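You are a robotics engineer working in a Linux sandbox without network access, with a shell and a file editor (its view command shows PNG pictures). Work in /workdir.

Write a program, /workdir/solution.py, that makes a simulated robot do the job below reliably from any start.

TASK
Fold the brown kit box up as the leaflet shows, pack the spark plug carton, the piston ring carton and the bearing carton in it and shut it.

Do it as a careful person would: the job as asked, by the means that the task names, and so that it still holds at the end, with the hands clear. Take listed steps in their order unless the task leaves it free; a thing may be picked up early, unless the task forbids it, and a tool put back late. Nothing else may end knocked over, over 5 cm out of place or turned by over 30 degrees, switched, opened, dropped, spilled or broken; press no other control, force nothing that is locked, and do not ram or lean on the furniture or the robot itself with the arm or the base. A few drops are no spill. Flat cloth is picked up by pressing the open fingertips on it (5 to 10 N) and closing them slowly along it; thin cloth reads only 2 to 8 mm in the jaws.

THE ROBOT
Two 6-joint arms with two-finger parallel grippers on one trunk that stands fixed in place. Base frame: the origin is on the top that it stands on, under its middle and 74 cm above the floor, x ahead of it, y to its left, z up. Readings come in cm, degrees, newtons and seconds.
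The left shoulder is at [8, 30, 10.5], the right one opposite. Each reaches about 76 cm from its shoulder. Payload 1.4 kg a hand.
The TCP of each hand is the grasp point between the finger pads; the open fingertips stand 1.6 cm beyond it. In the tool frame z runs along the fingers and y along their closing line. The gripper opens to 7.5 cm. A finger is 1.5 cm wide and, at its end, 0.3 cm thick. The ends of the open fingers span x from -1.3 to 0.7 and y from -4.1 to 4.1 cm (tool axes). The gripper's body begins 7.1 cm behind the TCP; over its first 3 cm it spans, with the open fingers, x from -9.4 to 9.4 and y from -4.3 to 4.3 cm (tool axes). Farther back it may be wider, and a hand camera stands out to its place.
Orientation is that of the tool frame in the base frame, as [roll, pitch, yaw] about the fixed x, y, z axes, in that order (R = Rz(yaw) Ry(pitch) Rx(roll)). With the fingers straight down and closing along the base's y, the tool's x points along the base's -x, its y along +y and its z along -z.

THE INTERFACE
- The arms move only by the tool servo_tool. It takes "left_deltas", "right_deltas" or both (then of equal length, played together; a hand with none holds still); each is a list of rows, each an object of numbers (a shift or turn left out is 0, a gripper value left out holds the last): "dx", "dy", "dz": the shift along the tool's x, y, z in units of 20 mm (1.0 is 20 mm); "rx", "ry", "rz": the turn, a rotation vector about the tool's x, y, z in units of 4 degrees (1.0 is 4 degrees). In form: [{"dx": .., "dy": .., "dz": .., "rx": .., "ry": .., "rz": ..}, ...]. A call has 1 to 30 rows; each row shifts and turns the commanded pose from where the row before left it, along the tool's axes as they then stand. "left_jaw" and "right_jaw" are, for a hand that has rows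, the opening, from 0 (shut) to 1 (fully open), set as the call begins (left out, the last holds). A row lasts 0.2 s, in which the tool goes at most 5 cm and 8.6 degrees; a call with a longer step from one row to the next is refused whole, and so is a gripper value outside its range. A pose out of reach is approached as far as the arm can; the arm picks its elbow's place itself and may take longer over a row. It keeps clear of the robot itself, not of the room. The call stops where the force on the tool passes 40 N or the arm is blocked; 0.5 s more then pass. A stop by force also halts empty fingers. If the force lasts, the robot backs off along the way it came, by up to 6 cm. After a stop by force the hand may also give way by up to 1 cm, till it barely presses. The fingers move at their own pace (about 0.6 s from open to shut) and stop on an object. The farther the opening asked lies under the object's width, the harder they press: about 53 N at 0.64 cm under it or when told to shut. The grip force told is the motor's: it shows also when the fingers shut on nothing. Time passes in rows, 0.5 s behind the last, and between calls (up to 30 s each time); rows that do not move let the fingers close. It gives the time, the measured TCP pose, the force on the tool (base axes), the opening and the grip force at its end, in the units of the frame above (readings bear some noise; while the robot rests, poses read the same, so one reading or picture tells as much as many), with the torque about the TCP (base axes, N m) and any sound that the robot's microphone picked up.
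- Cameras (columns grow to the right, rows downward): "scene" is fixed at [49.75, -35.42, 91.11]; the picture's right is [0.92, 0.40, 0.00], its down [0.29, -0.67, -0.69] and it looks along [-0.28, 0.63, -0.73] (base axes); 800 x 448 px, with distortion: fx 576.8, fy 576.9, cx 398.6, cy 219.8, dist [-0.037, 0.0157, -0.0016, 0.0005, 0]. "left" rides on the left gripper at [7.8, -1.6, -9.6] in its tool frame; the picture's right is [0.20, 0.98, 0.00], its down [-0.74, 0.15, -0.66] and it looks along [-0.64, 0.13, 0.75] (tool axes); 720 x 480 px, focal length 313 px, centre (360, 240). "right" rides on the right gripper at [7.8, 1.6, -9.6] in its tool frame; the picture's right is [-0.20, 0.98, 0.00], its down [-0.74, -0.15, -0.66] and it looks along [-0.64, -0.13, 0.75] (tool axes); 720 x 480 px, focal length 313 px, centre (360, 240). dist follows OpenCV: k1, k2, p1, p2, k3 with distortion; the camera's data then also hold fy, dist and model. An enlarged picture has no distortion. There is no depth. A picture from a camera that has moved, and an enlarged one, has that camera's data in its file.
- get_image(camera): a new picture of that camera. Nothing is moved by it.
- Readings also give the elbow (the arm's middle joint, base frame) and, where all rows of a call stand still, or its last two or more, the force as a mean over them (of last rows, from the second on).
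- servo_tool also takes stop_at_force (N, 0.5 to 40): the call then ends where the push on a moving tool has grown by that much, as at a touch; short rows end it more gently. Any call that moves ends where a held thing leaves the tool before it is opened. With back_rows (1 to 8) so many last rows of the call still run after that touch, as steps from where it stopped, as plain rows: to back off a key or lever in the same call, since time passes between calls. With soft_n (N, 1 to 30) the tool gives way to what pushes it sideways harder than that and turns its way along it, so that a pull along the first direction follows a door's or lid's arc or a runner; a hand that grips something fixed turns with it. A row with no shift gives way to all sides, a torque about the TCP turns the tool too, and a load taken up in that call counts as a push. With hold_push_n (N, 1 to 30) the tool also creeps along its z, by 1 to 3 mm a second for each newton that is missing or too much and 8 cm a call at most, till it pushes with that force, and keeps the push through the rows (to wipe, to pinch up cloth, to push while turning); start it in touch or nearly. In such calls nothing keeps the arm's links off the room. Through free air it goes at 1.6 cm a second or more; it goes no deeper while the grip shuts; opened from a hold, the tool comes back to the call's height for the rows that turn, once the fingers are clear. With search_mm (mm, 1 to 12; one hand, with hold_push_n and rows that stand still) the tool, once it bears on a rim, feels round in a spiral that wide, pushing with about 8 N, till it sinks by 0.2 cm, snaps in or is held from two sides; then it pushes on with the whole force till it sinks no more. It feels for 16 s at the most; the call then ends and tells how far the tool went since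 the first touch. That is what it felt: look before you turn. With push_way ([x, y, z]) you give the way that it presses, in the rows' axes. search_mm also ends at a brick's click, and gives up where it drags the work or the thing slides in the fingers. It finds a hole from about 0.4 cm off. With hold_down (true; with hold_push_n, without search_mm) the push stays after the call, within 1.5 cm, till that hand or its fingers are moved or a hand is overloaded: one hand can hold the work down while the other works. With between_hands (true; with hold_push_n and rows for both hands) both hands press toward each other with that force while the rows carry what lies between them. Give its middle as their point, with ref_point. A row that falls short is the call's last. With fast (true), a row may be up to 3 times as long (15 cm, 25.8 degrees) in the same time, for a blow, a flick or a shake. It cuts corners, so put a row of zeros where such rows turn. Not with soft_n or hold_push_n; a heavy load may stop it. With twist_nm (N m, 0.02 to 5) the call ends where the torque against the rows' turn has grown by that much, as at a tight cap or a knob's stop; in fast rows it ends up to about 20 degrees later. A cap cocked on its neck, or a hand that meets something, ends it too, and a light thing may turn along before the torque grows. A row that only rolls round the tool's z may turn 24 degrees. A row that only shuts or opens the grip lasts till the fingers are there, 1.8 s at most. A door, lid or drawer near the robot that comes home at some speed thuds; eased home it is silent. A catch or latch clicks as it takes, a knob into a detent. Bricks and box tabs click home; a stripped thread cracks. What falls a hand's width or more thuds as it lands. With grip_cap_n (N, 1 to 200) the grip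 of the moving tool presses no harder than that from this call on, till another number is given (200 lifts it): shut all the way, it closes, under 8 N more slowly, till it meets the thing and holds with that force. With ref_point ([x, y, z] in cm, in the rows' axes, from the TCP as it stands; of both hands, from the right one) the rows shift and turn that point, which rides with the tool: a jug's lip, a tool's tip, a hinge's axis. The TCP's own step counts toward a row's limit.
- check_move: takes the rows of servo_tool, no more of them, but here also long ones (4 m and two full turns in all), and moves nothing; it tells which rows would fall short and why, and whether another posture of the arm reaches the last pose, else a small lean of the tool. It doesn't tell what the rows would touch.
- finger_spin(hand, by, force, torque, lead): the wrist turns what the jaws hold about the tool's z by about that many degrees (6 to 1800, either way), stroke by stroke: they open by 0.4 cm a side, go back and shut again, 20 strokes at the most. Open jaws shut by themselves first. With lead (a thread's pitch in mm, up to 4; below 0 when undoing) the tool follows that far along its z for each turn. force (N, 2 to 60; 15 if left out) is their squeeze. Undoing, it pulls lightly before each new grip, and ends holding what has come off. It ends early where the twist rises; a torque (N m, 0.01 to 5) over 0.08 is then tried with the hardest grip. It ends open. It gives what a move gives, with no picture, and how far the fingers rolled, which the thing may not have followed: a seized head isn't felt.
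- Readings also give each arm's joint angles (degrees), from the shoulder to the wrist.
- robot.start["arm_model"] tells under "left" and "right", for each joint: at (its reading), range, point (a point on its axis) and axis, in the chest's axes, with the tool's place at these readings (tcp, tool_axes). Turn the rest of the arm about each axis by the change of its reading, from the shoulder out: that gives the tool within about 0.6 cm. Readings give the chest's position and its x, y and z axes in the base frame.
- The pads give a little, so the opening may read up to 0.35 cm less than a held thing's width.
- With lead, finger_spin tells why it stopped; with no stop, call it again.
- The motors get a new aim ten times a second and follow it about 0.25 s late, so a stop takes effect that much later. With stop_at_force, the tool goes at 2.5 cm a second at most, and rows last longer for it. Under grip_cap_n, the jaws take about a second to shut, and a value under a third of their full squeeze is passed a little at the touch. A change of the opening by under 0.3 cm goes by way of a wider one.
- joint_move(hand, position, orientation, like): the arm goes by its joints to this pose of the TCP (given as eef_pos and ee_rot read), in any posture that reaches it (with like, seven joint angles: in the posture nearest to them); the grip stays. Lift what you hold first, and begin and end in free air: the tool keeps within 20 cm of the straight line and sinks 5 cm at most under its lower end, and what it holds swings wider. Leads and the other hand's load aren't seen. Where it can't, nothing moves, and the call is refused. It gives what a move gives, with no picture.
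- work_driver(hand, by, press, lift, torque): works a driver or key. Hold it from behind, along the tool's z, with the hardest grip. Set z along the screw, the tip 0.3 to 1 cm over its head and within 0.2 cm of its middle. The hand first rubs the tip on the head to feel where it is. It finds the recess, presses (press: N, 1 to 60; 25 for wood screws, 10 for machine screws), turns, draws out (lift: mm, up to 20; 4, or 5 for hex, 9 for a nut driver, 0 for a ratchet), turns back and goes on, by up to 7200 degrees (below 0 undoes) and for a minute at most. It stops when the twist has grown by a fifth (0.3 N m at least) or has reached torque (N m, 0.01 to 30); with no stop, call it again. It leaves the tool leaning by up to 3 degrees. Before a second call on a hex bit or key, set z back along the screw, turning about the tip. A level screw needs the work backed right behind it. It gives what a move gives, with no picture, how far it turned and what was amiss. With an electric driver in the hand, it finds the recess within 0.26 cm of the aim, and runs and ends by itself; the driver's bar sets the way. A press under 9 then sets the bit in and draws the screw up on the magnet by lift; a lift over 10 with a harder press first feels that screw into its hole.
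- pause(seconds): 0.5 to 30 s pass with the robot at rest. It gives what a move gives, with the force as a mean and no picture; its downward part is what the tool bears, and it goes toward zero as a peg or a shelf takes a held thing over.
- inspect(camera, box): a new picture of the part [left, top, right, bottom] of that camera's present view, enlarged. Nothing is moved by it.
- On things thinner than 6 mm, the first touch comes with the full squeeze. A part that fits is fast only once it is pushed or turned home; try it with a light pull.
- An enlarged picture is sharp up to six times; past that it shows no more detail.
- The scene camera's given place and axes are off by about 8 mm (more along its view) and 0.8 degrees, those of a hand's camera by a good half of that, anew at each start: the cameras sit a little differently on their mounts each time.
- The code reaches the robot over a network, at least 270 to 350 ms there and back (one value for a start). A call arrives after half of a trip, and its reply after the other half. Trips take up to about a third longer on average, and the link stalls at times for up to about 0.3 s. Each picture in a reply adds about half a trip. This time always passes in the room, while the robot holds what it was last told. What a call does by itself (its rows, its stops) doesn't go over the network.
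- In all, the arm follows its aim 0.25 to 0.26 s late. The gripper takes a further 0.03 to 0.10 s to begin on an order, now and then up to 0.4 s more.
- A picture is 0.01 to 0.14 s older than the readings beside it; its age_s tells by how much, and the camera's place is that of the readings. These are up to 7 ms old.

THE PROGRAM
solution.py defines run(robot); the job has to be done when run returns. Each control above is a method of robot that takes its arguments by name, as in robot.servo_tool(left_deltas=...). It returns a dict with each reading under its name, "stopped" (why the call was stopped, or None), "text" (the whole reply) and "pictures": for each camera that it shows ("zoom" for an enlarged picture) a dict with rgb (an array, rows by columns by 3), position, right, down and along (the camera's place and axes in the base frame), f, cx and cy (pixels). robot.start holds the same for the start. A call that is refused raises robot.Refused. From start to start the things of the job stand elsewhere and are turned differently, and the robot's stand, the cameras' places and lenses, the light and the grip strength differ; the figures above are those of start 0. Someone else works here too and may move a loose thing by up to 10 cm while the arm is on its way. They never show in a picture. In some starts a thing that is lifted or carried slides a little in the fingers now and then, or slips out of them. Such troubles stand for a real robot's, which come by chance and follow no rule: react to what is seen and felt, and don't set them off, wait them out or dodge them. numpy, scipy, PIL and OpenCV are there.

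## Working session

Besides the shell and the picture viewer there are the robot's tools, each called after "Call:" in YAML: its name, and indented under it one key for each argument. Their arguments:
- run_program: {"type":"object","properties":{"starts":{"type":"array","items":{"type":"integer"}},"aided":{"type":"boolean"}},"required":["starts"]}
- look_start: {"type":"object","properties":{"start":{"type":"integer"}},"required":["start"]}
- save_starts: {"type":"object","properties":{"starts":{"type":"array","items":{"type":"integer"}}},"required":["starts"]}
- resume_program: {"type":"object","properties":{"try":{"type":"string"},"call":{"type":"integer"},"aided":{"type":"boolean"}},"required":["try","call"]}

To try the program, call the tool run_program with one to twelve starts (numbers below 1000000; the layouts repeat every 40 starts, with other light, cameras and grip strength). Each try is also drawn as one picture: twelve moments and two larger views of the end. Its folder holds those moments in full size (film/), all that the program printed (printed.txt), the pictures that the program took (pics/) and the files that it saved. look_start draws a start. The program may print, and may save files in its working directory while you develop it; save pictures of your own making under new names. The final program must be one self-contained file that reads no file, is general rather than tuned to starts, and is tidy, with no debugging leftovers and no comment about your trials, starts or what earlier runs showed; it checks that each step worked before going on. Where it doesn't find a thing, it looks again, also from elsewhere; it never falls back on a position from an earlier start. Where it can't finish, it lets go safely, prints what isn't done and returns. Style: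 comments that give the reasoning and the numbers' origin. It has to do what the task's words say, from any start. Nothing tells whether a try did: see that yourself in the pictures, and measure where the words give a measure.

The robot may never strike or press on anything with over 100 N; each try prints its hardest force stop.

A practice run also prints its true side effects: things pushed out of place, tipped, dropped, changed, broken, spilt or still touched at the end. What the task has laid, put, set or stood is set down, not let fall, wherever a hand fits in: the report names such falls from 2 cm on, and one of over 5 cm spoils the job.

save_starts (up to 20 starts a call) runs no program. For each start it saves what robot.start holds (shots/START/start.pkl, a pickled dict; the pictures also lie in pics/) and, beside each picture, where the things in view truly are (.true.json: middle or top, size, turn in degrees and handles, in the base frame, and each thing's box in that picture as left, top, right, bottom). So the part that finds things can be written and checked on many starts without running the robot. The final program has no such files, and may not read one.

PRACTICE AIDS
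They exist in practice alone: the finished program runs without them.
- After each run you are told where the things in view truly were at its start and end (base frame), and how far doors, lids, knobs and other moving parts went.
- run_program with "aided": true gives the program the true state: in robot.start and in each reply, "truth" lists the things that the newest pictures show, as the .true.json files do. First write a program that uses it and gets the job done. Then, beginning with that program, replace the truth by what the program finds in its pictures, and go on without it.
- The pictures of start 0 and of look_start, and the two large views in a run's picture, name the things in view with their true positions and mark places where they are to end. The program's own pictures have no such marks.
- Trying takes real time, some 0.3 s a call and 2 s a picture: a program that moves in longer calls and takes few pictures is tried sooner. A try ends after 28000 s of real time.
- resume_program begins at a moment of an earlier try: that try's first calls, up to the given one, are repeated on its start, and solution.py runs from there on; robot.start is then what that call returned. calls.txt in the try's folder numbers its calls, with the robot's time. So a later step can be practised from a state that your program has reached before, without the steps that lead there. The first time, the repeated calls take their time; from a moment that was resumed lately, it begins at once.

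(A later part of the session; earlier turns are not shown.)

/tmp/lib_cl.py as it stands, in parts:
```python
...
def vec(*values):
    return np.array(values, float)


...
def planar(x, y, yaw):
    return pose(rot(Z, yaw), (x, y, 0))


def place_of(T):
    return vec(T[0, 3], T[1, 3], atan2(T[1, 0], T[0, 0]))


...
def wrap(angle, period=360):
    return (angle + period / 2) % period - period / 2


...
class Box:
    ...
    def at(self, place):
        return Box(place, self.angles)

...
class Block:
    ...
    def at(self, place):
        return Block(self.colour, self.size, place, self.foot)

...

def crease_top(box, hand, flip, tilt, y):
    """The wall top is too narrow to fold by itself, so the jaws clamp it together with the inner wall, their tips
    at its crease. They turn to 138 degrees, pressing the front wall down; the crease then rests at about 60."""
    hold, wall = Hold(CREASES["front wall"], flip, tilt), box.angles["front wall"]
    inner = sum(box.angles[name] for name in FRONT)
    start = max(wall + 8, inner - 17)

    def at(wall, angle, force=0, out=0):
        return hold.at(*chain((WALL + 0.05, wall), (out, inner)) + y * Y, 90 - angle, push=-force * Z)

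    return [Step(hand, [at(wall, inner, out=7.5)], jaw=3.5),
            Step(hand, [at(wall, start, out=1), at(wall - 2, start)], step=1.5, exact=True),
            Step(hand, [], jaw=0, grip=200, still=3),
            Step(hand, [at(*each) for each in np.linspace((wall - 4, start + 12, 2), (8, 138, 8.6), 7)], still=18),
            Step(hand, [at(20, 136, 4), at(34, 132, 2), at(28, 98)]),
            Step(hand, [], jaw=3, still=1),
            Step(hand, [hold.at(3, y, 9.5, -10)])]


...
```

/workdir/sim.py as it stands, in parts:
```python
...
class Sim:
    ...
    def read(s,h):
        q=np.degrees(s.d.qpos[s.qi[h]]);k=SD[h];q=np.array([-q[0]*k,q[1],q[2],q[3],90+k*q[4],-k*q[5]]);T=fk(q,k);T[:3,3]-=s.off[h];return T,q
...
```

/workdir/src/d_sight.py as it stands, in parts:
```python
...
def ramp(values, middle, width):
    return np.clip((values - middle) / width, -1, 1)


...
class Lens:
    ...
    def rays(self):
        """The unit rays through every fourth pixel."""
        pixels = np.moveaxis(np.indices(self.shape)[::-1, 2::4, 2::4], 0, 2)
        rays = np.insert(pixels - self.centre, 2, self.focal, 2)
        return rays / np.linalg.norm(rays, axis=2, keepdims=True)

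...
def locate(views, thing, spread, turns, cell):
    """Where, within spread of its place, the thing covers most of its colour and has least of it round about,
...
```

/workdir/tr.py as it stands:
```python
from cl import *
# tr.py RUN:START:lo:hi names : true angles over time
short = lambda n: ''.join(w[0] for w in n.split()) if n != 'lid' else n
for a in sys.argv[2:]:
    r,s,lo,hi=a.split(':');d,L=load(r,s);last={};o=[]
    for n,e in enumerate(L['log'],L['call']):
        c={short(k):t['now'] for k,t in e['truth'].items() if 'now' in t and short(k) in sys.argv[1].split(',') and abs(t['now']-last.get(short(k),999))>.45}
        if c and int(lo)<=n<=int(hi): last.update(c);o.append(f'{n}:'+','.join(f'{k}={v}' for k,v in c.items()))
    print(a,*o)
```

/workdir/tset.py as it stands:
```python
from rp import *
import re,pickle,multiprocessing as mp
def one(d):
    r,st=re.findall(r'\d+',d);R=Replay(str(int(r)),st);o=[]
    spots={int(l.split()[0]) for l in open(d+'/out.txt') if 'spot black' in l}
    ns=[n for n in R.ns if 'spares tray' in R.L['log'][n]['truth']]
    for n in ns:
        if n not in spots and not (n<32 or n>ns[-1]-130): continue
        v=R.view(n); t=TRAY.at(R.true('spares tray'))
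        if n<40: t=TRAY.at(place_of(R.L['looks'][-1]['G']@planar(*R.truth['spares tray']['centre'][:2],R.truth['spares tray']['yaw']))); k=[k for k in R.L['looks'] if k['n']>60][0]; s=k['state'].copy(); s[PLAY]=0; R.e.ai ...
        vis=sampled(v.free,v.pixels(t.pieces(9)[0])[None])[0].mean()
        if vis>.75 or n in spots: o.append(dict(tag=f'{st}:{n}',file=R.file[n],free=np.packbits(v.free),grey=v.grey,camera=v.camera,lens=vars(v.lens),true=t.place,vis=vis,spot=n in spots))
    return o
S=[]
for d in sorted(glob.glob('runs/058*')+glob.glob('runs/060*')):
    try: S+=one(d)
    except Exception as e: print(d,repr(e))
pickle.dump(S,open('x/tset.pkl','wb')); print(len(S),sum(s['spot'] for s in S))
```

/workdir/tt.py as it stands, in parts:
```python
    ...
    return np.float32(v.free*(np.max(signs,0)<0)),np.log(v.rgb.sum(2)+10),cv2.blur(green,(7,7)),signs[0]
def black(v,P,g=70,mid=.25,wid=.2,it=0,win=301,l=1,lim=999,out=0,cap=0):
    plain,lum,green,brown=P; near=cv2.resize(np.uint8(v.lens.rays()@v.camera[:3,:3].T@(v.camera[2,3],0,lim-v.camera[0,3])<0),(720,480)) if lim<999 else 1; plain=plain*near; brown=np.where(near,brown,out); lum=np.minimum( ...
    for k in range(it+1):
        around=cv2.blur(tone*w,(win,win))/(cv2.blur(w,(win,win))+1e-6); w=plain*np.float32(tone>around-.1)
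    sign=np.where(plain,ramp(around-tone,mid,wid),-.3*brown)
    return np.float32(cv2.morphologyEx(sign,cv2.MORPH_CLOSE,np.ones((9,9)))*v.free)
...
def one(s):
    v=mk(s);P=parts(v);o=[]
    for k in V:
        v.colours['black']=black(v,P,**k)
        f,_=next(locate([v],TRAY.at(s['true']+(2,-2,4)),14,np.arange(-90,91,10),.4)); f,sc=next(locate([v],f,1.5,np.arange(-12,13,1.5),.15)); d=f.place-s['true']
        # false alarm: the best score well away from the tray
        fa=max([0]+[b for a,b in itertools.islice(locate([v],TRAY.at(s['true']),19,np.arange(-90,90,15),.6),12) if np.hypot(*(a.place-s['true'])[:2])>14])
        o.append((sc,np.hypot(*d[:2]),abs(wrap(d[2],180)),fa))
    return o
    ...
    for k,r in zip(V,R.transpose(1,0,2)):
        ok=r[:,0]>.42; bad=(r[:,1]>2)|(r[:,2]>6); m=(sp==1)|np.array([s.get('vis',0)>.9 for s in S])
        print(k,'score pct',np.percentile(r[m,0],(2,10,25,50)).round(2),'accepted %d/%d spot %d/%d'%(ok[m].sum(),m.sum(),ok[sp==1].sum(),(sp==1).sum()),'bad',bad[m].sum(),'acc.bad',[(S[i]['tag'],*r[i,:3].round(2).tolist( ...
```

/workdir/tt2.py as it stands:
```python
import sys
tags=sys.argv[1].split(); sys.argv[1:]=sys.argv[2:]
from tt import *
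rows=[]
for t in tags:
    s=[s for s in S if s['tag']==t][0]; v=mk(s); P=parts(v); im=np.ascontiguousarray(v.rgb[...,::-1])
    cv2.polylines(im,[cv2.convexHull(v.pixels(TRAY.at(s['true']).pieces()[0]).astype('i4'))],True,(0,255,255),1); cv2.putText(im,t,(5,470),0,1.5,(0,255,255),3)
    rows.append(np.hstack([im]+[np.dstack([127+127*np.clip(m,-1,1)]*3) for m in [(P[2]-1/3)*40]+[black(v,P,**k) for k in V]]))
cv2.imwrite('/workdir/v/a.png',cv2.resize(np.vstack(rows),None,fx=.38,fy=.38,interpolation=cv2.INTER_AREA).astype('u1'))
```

```bash
cd /workdir; sed -i "s#glob.glob('runs/060\*'))#glob.glob('runs/060*')+glob.glob('runs/062*'))#" tset.py; python3 tset.py; python3 tt2.py "129:31 129:33 87:32 87:51" 'lim=44,out=1,win=1501,g=100,mid=.45,l=.3,it=1' ''
```

```text
runs/058_start56 IndexError('list index out of range')
317 117
```

View /workdir/v/a.png

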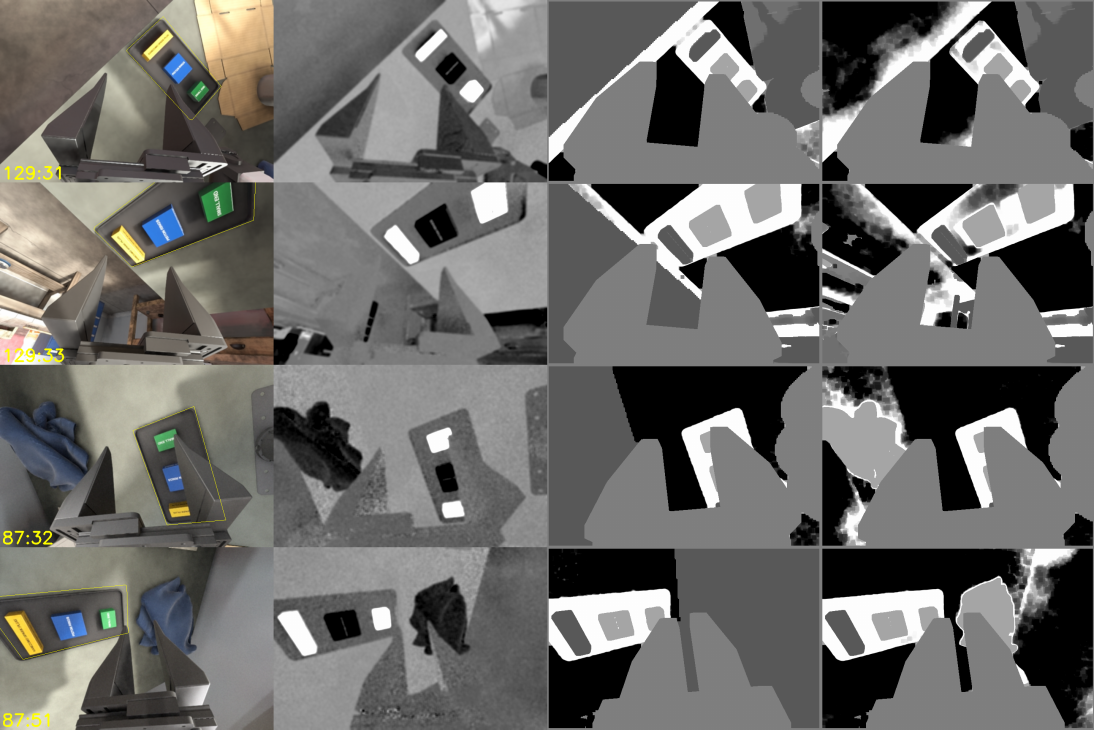

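```bash
cd /workdir; python3 - <<'E'
s=open('tt.py').read()
a=s.index("def black("); b=s.index("V=[eval")
s=s[:a]+'''def black(v,P,g=100,mid=.45,wid=.2,l=.3,lim=40,close=0,cart=0,top=0):
    plain,lum,green,brown=P; near=cv2.resize(np.uint8(v.lens.rays()@v.camera[:3,:3].T@(v.camera[2,3],0,lim-v.camera[0,3])<0),(720,480)); m=np.uint8(plain*near)
    tone=l*lum+g*green; bench=cv2.mean(tone,m*(tone>cv2.mean(tone,m)[0]-.1))[0]
    sign=np.where(plain,ramp(bench-tone,mid,wid),-.3*brown); sign=np.minimum(sign,near+top)
    if close: sign=cv2.morphologyEx(sign,cv2.MORPH_CLOSE,np.ones((9,9)))
    return np.float32(sign*v.free)
'''+s[b:]
s=s.replace("o.append((sc,np.hypot(*d[:2]),abs(wrap(d[2],180)),fa))","drop=sc-max(next(locate([v],f.at(place_of(f.frame@planar(*w,0))),0,vec(0),.15))[1] for w in ((2,0),(-2,0),(0,2),(0,-2))); o.append((sc,np.hypot(*d[:2]),abs(wrap(d[2],180)),fa,drop))")
s=s.replace("*r[i,:3].round(2)","*r[i,[0,1,4]].round(2)").replace("bad=(r[:,1]>2)","bad=(r[:,1]>1.7)").replace(",'129',",",'drop',np.percentile(r[ok&(sp==1),4],(5,10,25,50)).round(3),'129',")
open('tt.py','w').write(s)
E
python3 tt.py 'lim=40' 'lim=40,close=1' 'lim=38' 'lim=40,top=.2' 'lim=42'
```

```text
{'lim': 40} score pct [0.33 0.41 0.49 0.59] accepted 177/204 spot 95/117 bad 9 acc.bad [('48:707', 0.54, 2.3, 0.02), ('63:612', 0.44, 5.85, 0.02), ('63:615', 0.44, 5.85, 0.02), ('70:53', 0.56, 1.71, 0.05), ('76:636', 0.44, 2.7, 0.01), ('76:693', 0.68, 2.75, 0.01), ('129:732', 0.61, 2.4, 0.01), ('129:755', 0.68, 2.5, 0.0), ('129:790', 0.71, 1.9, 0.02)] err [0.32 0.86] [1. 1.] false [0.18 0.18 0.23] drop [0.035 0.047 0.069 0.076] 129 [0.85 0.83 0.64 0.78 0.92]
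{'lim': 40, 'close': 1} score pct [0.34 0.43 0.5  0.6 ] accepted 187/204 spot 100/117 bad 13 acc.bad [('43:642', 0.61, 1.9, 0.01), ('43:669', 0.71, 1.91, 0.01), ('63:612', 0.49, 5.85, 0.01), ('63:615', 0.48, 5.85, 0.01), ('70:53', 0.57, 1.71, 0.05), ('70:607', 0.48, 6.5, 0.01), ('70:611', 0.49, 6.4, 0.01), ('74:620', 0.48, 5.51, 0.01), ('74:624', 0.46, 2.31, -0.01), ('76:693', 0.71, 2.3, 0.01), ('96:618', 0.58, 1.94, 0.01), ('129:790', 0.74, 2.55, 0.0), ('129:813', 0.81, 2.25, 0.02)] err [0.35 1.24] [0.5 1. ] false [0.18 0.22 0.24] drop [0.036 0.046 0.069 0.077] 129 [0.85 0.83 0.64 0.78 0.92]
{'lim': 38} score pct [0.32 0.39 0.48 0.54] accepted 173/204 spot 91/117 bad 16 acc.bad [('41:646', 0.48, 3.0, -0.0), ('41:693', 0.72, 3.4, 0.0), ('48:707', 0.51, 2.3, -0.01), ('63:612', 0.44, 5.85, 0.01), ('63:615', 0.44, 5.85, 0.02), ('63:688', 0.74, 2.5, 0.0), ('70:53', 0.53, 1.71, 0.03), ('70:607', 0.43, 6.5, 0.01), ('70:611', 0.43, 6.5, 0.01), ('76:636', 0.42, 4.65, 0.01), ('76:693', 0.67, 4.75, 0.01), ('129:732', 0.54, 3.6, 0.0), ('129:755', 0.63, 3.95, 0.0), ('129:790', 0.64, 3.2, 0.0), ('129:813', 0.74, 2.3, -0.0), ('95:501', 0.45, 1.95, 0.0)] err [0.34 1.23] [1.  1.5] false [0.18 0.23 0.24] drop [0.024 0.029 0.067 0.074] 129 [0.79 0.8  0.64 0.76 0.86]
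{'lim': 40, 'top': 0.2} score pct [0.34 0.42 0.49 0.59] accepted 180/204 spot 95/117 bad 6 acc.bad [('48:707', 0.54, 2.3, 0.02), ('63:612', 0.44, 5.85, 0.02), ('63:615', 0.44, 5.85, 0.02), ('70:53', 0.56, 1.71, 0.05), ('76:636', 0.44, 2.16, 0.02), ('76:693', 0.69, 2.01, 0.01)] err [0.3 0.7] [0.5 1. ] false [0.2  0.21 0.23] drop [0.039 0.055 0.072 0.081] 129 [0.85 0.83 0.64 0.78 0.92]
{'lim': 42} score pct [0.35 0.43 0.51 0.6 ] accepted 188/204 spot 101/117 bad 0 acc.bad [] err [0.3 0.7] [1. 1.] false [0.17 0.18 0.23] drop [0.056 0.069 0.079 0.09 ] 129 [0.85 0.83 0.64 0.78 0.91]
```

```bash
cd /workdir; ./olq 62:95:290:347 | cut -c1-900; python3 cl.py 62:95:333:346 | cut -c1-150; python3 tr.py fw,wt,iw 62:95:318:378; grep -h -A3 "> crease_top" runs/058*/out.txt runs/06[02]*/out.txt | grep -E "crease_top|look" | sed -E 's/.*(crease_top.*)/\1/; s/.*look.* d(\[[^ ]*\])/\1/' | paste -sd' ' | sed 's/crease_top/\n/g' | cut -c1-110
```

```text
[62:95:290:347] 302 [30.3,-0.7,179.1] rs=79(79) rfe=93(92); == 3 roll the front wall over and lock it call 302 clock 783; 302 > set_wall ls R -1 35 0 2.6; 312 [29.8,-0.9,178.5] ls=89(90); 312 > set_wall rs L -1 0 0 2.8; 323 [30.3,-1.2,178.3] rs=91(91); 323 > roll_front  L 1 -10 3.7; 347 [30.4,-1.6,176.1] fw=43(52) wt=84(33) iw=32(75) rfe=96(89) WRONG; 347 > roll_front  L 1 0 3.0
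62:95:333:346
  333 l [[-1.02,-2.79,5.35],[-1.18,-7.44,3.57]] z [-0.2,0.36,-0.91] o 4.98 F [1,-9,-0] T [-0.23,0.25,-0.16] g 32 q [37,10,112,35,83,39]
  334 l [[-1.04,-2.44,1.26],[-1.09,-6.24,1.12]] z [-0.19,0.04,-0.98] o 3.8 F [-1,-7,7] T [-0.61,-0.24,-0.35] g 27 q [46,23,99,48,100,44]
  335 l [-1.09,-6.01,0.94] z [-0.2,0.01,-0.98] o 0.87 F [-1,-2,-5] T [-0.55,-0.01,-0.26] g 49 q [44,21,101,47,101,42]
  335 r [1.82,4.89,0] z [0.01,-0.78,-0.62] o 0.27 F [0,4,24] T [-0.08,0.03,0.02] g 0 q [20,14,136,5,43,36]
  336 l [-0.92,-6.02,0.28] z [-0.19,0.02,-0.98] o 0.95 F [-0,-3,22] T [-0.07,-0.08,-0.13] g 10 q [44,21,103,46,100,42]
  337 l [-1.04,-5.96,0.56] z [-0.19,0.03,-0.98] o 0.95 F [1,-2,-2] T [-0.06,-0.01,-0.12] g 10 q [44,21,102,46,100,42]
  338 l [[-1.14,-3.92,1.4],[-1.16,-7,1.26]] z [-0.19,0.04,-0.98] o 3.08 F [-1,2,-2] T [0.06,0.01,-0.03] g 1 q [44,21,101,47,99,43]
  339 l [[-0.6,-5.2,8.7],[-0.6,-8.24,8.71]] z [-0.17,-0,-0.98] o 3.04 F [0,-1,-1] T [0.07,0.03,-0.02] g 0 q [44,18,88,65,100,43]
  340 r [1.8,4.28,8.27] z [0.01,-0.81,-0.59] o 0.46 F [1,-0,-1] T [-0.01,0.02,0] g 0 q [20,2,128,23,41,36]
  341 l [[-2.32,-34.51,14.86],[-1.71,-37.49,14.84]] z [-0.17,-0.03,-0.99] o 3.04 F [-3,-2,1] T [0,0,-0.02] g 0 q [-9,2,93,74,94,2]
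  341 r [1.75,4.3,8.29] z [0.01,-0.81,-0.59] o 0.46 F [0,-0,-0] T [-0.01,0.01,-0.03] g 0 q [20,2,128,23,41,36]
  342 l [[-2.22,-34.57,14.89],[-1.6,-37.54,14.87]] z [-0.17,-0.03,-0.99] o 3.04 F [-2,-1,0] T [-0.01,-0,-0.02] g 0 q [-9,2,93,74,94,2]
  342 r [5,8.8,11.88] z [0.32,-0.61,-0.72] o 0.46 F [-0,-0,-0] T [-0.01,0.05,-0.06] g 0 q [15,10,110,71,47,48]
  344 l [[-2.18,-34.57,14.88],[-1.57,-37.54,14.86]] z [-0.17,-0.03,-0.99] o 3.04 F [-2,1,1] T [0.01,0.03,0.04] g 0 q [-9,2,93,74,94,2]
  344 r [-1.31,-10.31,22.28] z [-0.53,-0.19,-0.83] o 0.46 F [1,4,-4] T [0.02,-0.03,0.03] g 0 q [59,21,59,71,111,100]
  346 l [[-2.17,-34.55,14.87],[-1.56,-37.52,14.85]] z [-0.17,-0.03,-0.99] o 3.04 F [-1,-0,1] T [-0.02,0.01,0.03] g 0 q [-9,2,93,74,94,2]
  346 r [0.58,-3.24,17.76] z [-0.51,-0.54,-0.67] o 0.46 F [-2,-2,1] T [0.07,-0.08,0] g 0 q [47,-14,120,24,91,99]
62:95:318:378 318:fw=0.1,wt=2.9,iw=53.2 330:iw=55.0,fw=1.6 331:iw=53.4,fw=72.9 332:iw=100.0,wt=2.2,fw=58.2 333:iw=109.7,wt=-3.1,fw=69.5 334:iw=131.5,fw=87.2,wt=4.6 335:fw=90.7,iw=124.9,wt=53.9 336:iw=119.7,wt=59.7 338:iw=110.9,fw=88.2,wt=43.2 339:iw=74.7,wt=32.6,fw=51.6 354:iw=76.7 355:iw=74.7,fw=90.5 357:wt=36.4,iw=88.5,fw=78.2 358:wt=28.4,iw=97.2,fw=78.9 359:wt=31.2,iw=85.8,fw=90.6 360:iw=106.5,fw=89.3,wt=41.2 361:fw=90.5,iw=121.8,wt=57.5 362:iw=119.6,wt=59.9 364:iw=109.5,fw=88.0,wt=44.0 365:iw=74.7,wt=33.7,fw=52.1

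  left 1 -20 2 room 1.7 [-0.1,-0,-0.6] fw=35(35) wt=55(55) iw=14(15) [-0.1,0.2,-1] 
  left 1 -20 2 room 3.2 [-0.2,-0,0.1] fw=32(33) wt=60(56) iw=16(14) [-0.1,-0.1,-0.2] ls=90(90) 
  right -1 20 -2 room 2.8 [0,0,0] fw=36(34) wt=54(53) iw=12(15) [-0.1,-0.1,0.3] rs=88(90) 
  right -1 20 -2 room 2.2 [0,0.1,-0.3] fw=24(32) wt=80(59) iw=12(15) [-0.3,-0.1,-0.9] fw=26(33) wt=79(59) rs=8
  right -1 20 -2 room 3.0 [-0,0.1,0.7] fw=33(32) wt=60(59) iw=18(20) [-0.2,0.4,0.3] rs=85(90) 
  left 1 -20 2 room 3.2 [-0,0.2,0.3] fw=24(23) wt=65(61) iw=13(17) [-0,0.3,0.5] ls=91(91) 
  right -1 10 2 room 2.5 [-0.2,-0.1,-0.1] fw=24(34) wt=78(53) iw=7(18) [-0.2,-0.2,-0.6] fw=25(35) wt=79(53) iw
  left 1 -20 2 room 3.0 [0.1,-0,-0.3] fw=29(29) wt=64(56) iw=10(18) [-0,0.2,-0.6] wt=61(56) iw=10(18) ls=90(91
  left 1 -20 2 room 3.4 [-0.2,0.2,0.2] fw=16(22) wt=53(63) iw=19(16) [-0.2,0.3,1] fw=17(22) wt=56(63) ls=86(91
  left 1 0 0 room 2.8 [-0.2,0.1,0.3] fw=28(32) wt=65(57) iw=12(12) [-0.1,0,0.1] wt=64(56) rs=90(90) 
  right -1 20 -2 room 2.9 [-0.1,0.1,0.3] fw=34(35) wt=61(53) iw=12(21) [-0.1,0.1,0.5] iw=12(21) rs=90(91) 
  right -1 20 -2 room 3.0 [0.1,0.1,0.6] fw=36(35) wt=58(55) iw=11(16) [0.1,-0.3,-0.5] rs=88(90) 
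  left 1 -20 2 room 2.5 [0.1,0.2,0] fw=37(36) wt=62(58) iw=10(15) [0,0,0.1] ls=89(90) 
  right 1 -20 -2 room 2.2 [-0.1,-0,-0.3] fw=37(35) wt=58(51) iw=8(20) [-0.2,-0.2,-0] wt=58(51) iw=8(20) ls=82(
  left 1 -20 2 room 3.3 [0.2,0,-0.2] fw=35(35) wt=62(54) iw=14(20) [-0,0.1,0.1] wt=61(54) iw=14(20) ls=91(90) 
  left 1 -20 2 room 2.7 [-0.1,0.1,-0.2] fw=24(23) wt=66(60) iw=13(21) [-0.2,0.2,0.3] wt=67(60) iw=13(21) 
  right 1 -20 -2 room 2.2 [0.2,0.1,0.5] fw=33(33) wt=60(55) iw=9(17) 
  right -1 20 -2 room 3.2 [-0.1,-0,0.6] fw=30(28) wt=63(64) iw=10(13) [-0.2,0.1,0.1] rs=89(90) 
  left 1 -20 2 room 3.3 [-0.1,0.2,0.3] fw=31(30) wt=65(58) iw=12(20) [-0.1,0.2,0.1] wt=63(58) iw=12(20) ls=89(
  left 1 -20 2 room 1.7 [-0.1,0.1,0] fw=27(27) wt=66(61) iw=13(18) [-0.2,0,-0] iw=12(18) ls=90(90) 
  left 1 -20 2 room 3.1 [-0.1,0.1,0.3] fw=35(34) wt=59(57) iw=12(15) 
  left 1 -20 2 room 3.0 [0,0,-0] fw=34(31) wt=58(60) iw=16(16) [0.1,0.2,0.5] ls=89(90) 
  left 1 -20 2 room 3.1 [0,0.2,0.1] fw=24(23) wt=68(60) iw=13(22) [0.1,0.2,-0.3] iw=13(22) ls=89(90) 
  left 1 -20 2 room 3.3 [0.1,0.3,0.6] fw=22(22) wt=65(60) iw=18(21) [-0,0.3,-0.5] ls=86(89) 
  left 1 0 0 room 2.7 [-0.1,0,-0.5] fw=56(33) wt=1(49) iw=19(20) WRONG 
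  left 1 -20 2 room 3.0 [-0.2,0.1,-1.1] fw=14(13) wt=61(49) iw=13(28) 
  left 1 -20 2 room 3.3 [0.1,-0.1,0] fw=24(24) wt=70(61) iw=11(20) [0,0.4,-0.1] wt=68(61) iw=11(20) ls=92(90) 
  left 1 -20 2 room 3.3 
  left 1 -20 2 room 3.2 [-0.1,0,-0.3] fw=27(27) wt=67(61) iw=14(17) 
  right -1 20 -2 room 2.9 [0,0.2,-0.1] fw=31(31) wt=58(60) iw=14(10) [0,-0.1,-0] wt=55(60) rs=87(90)
```

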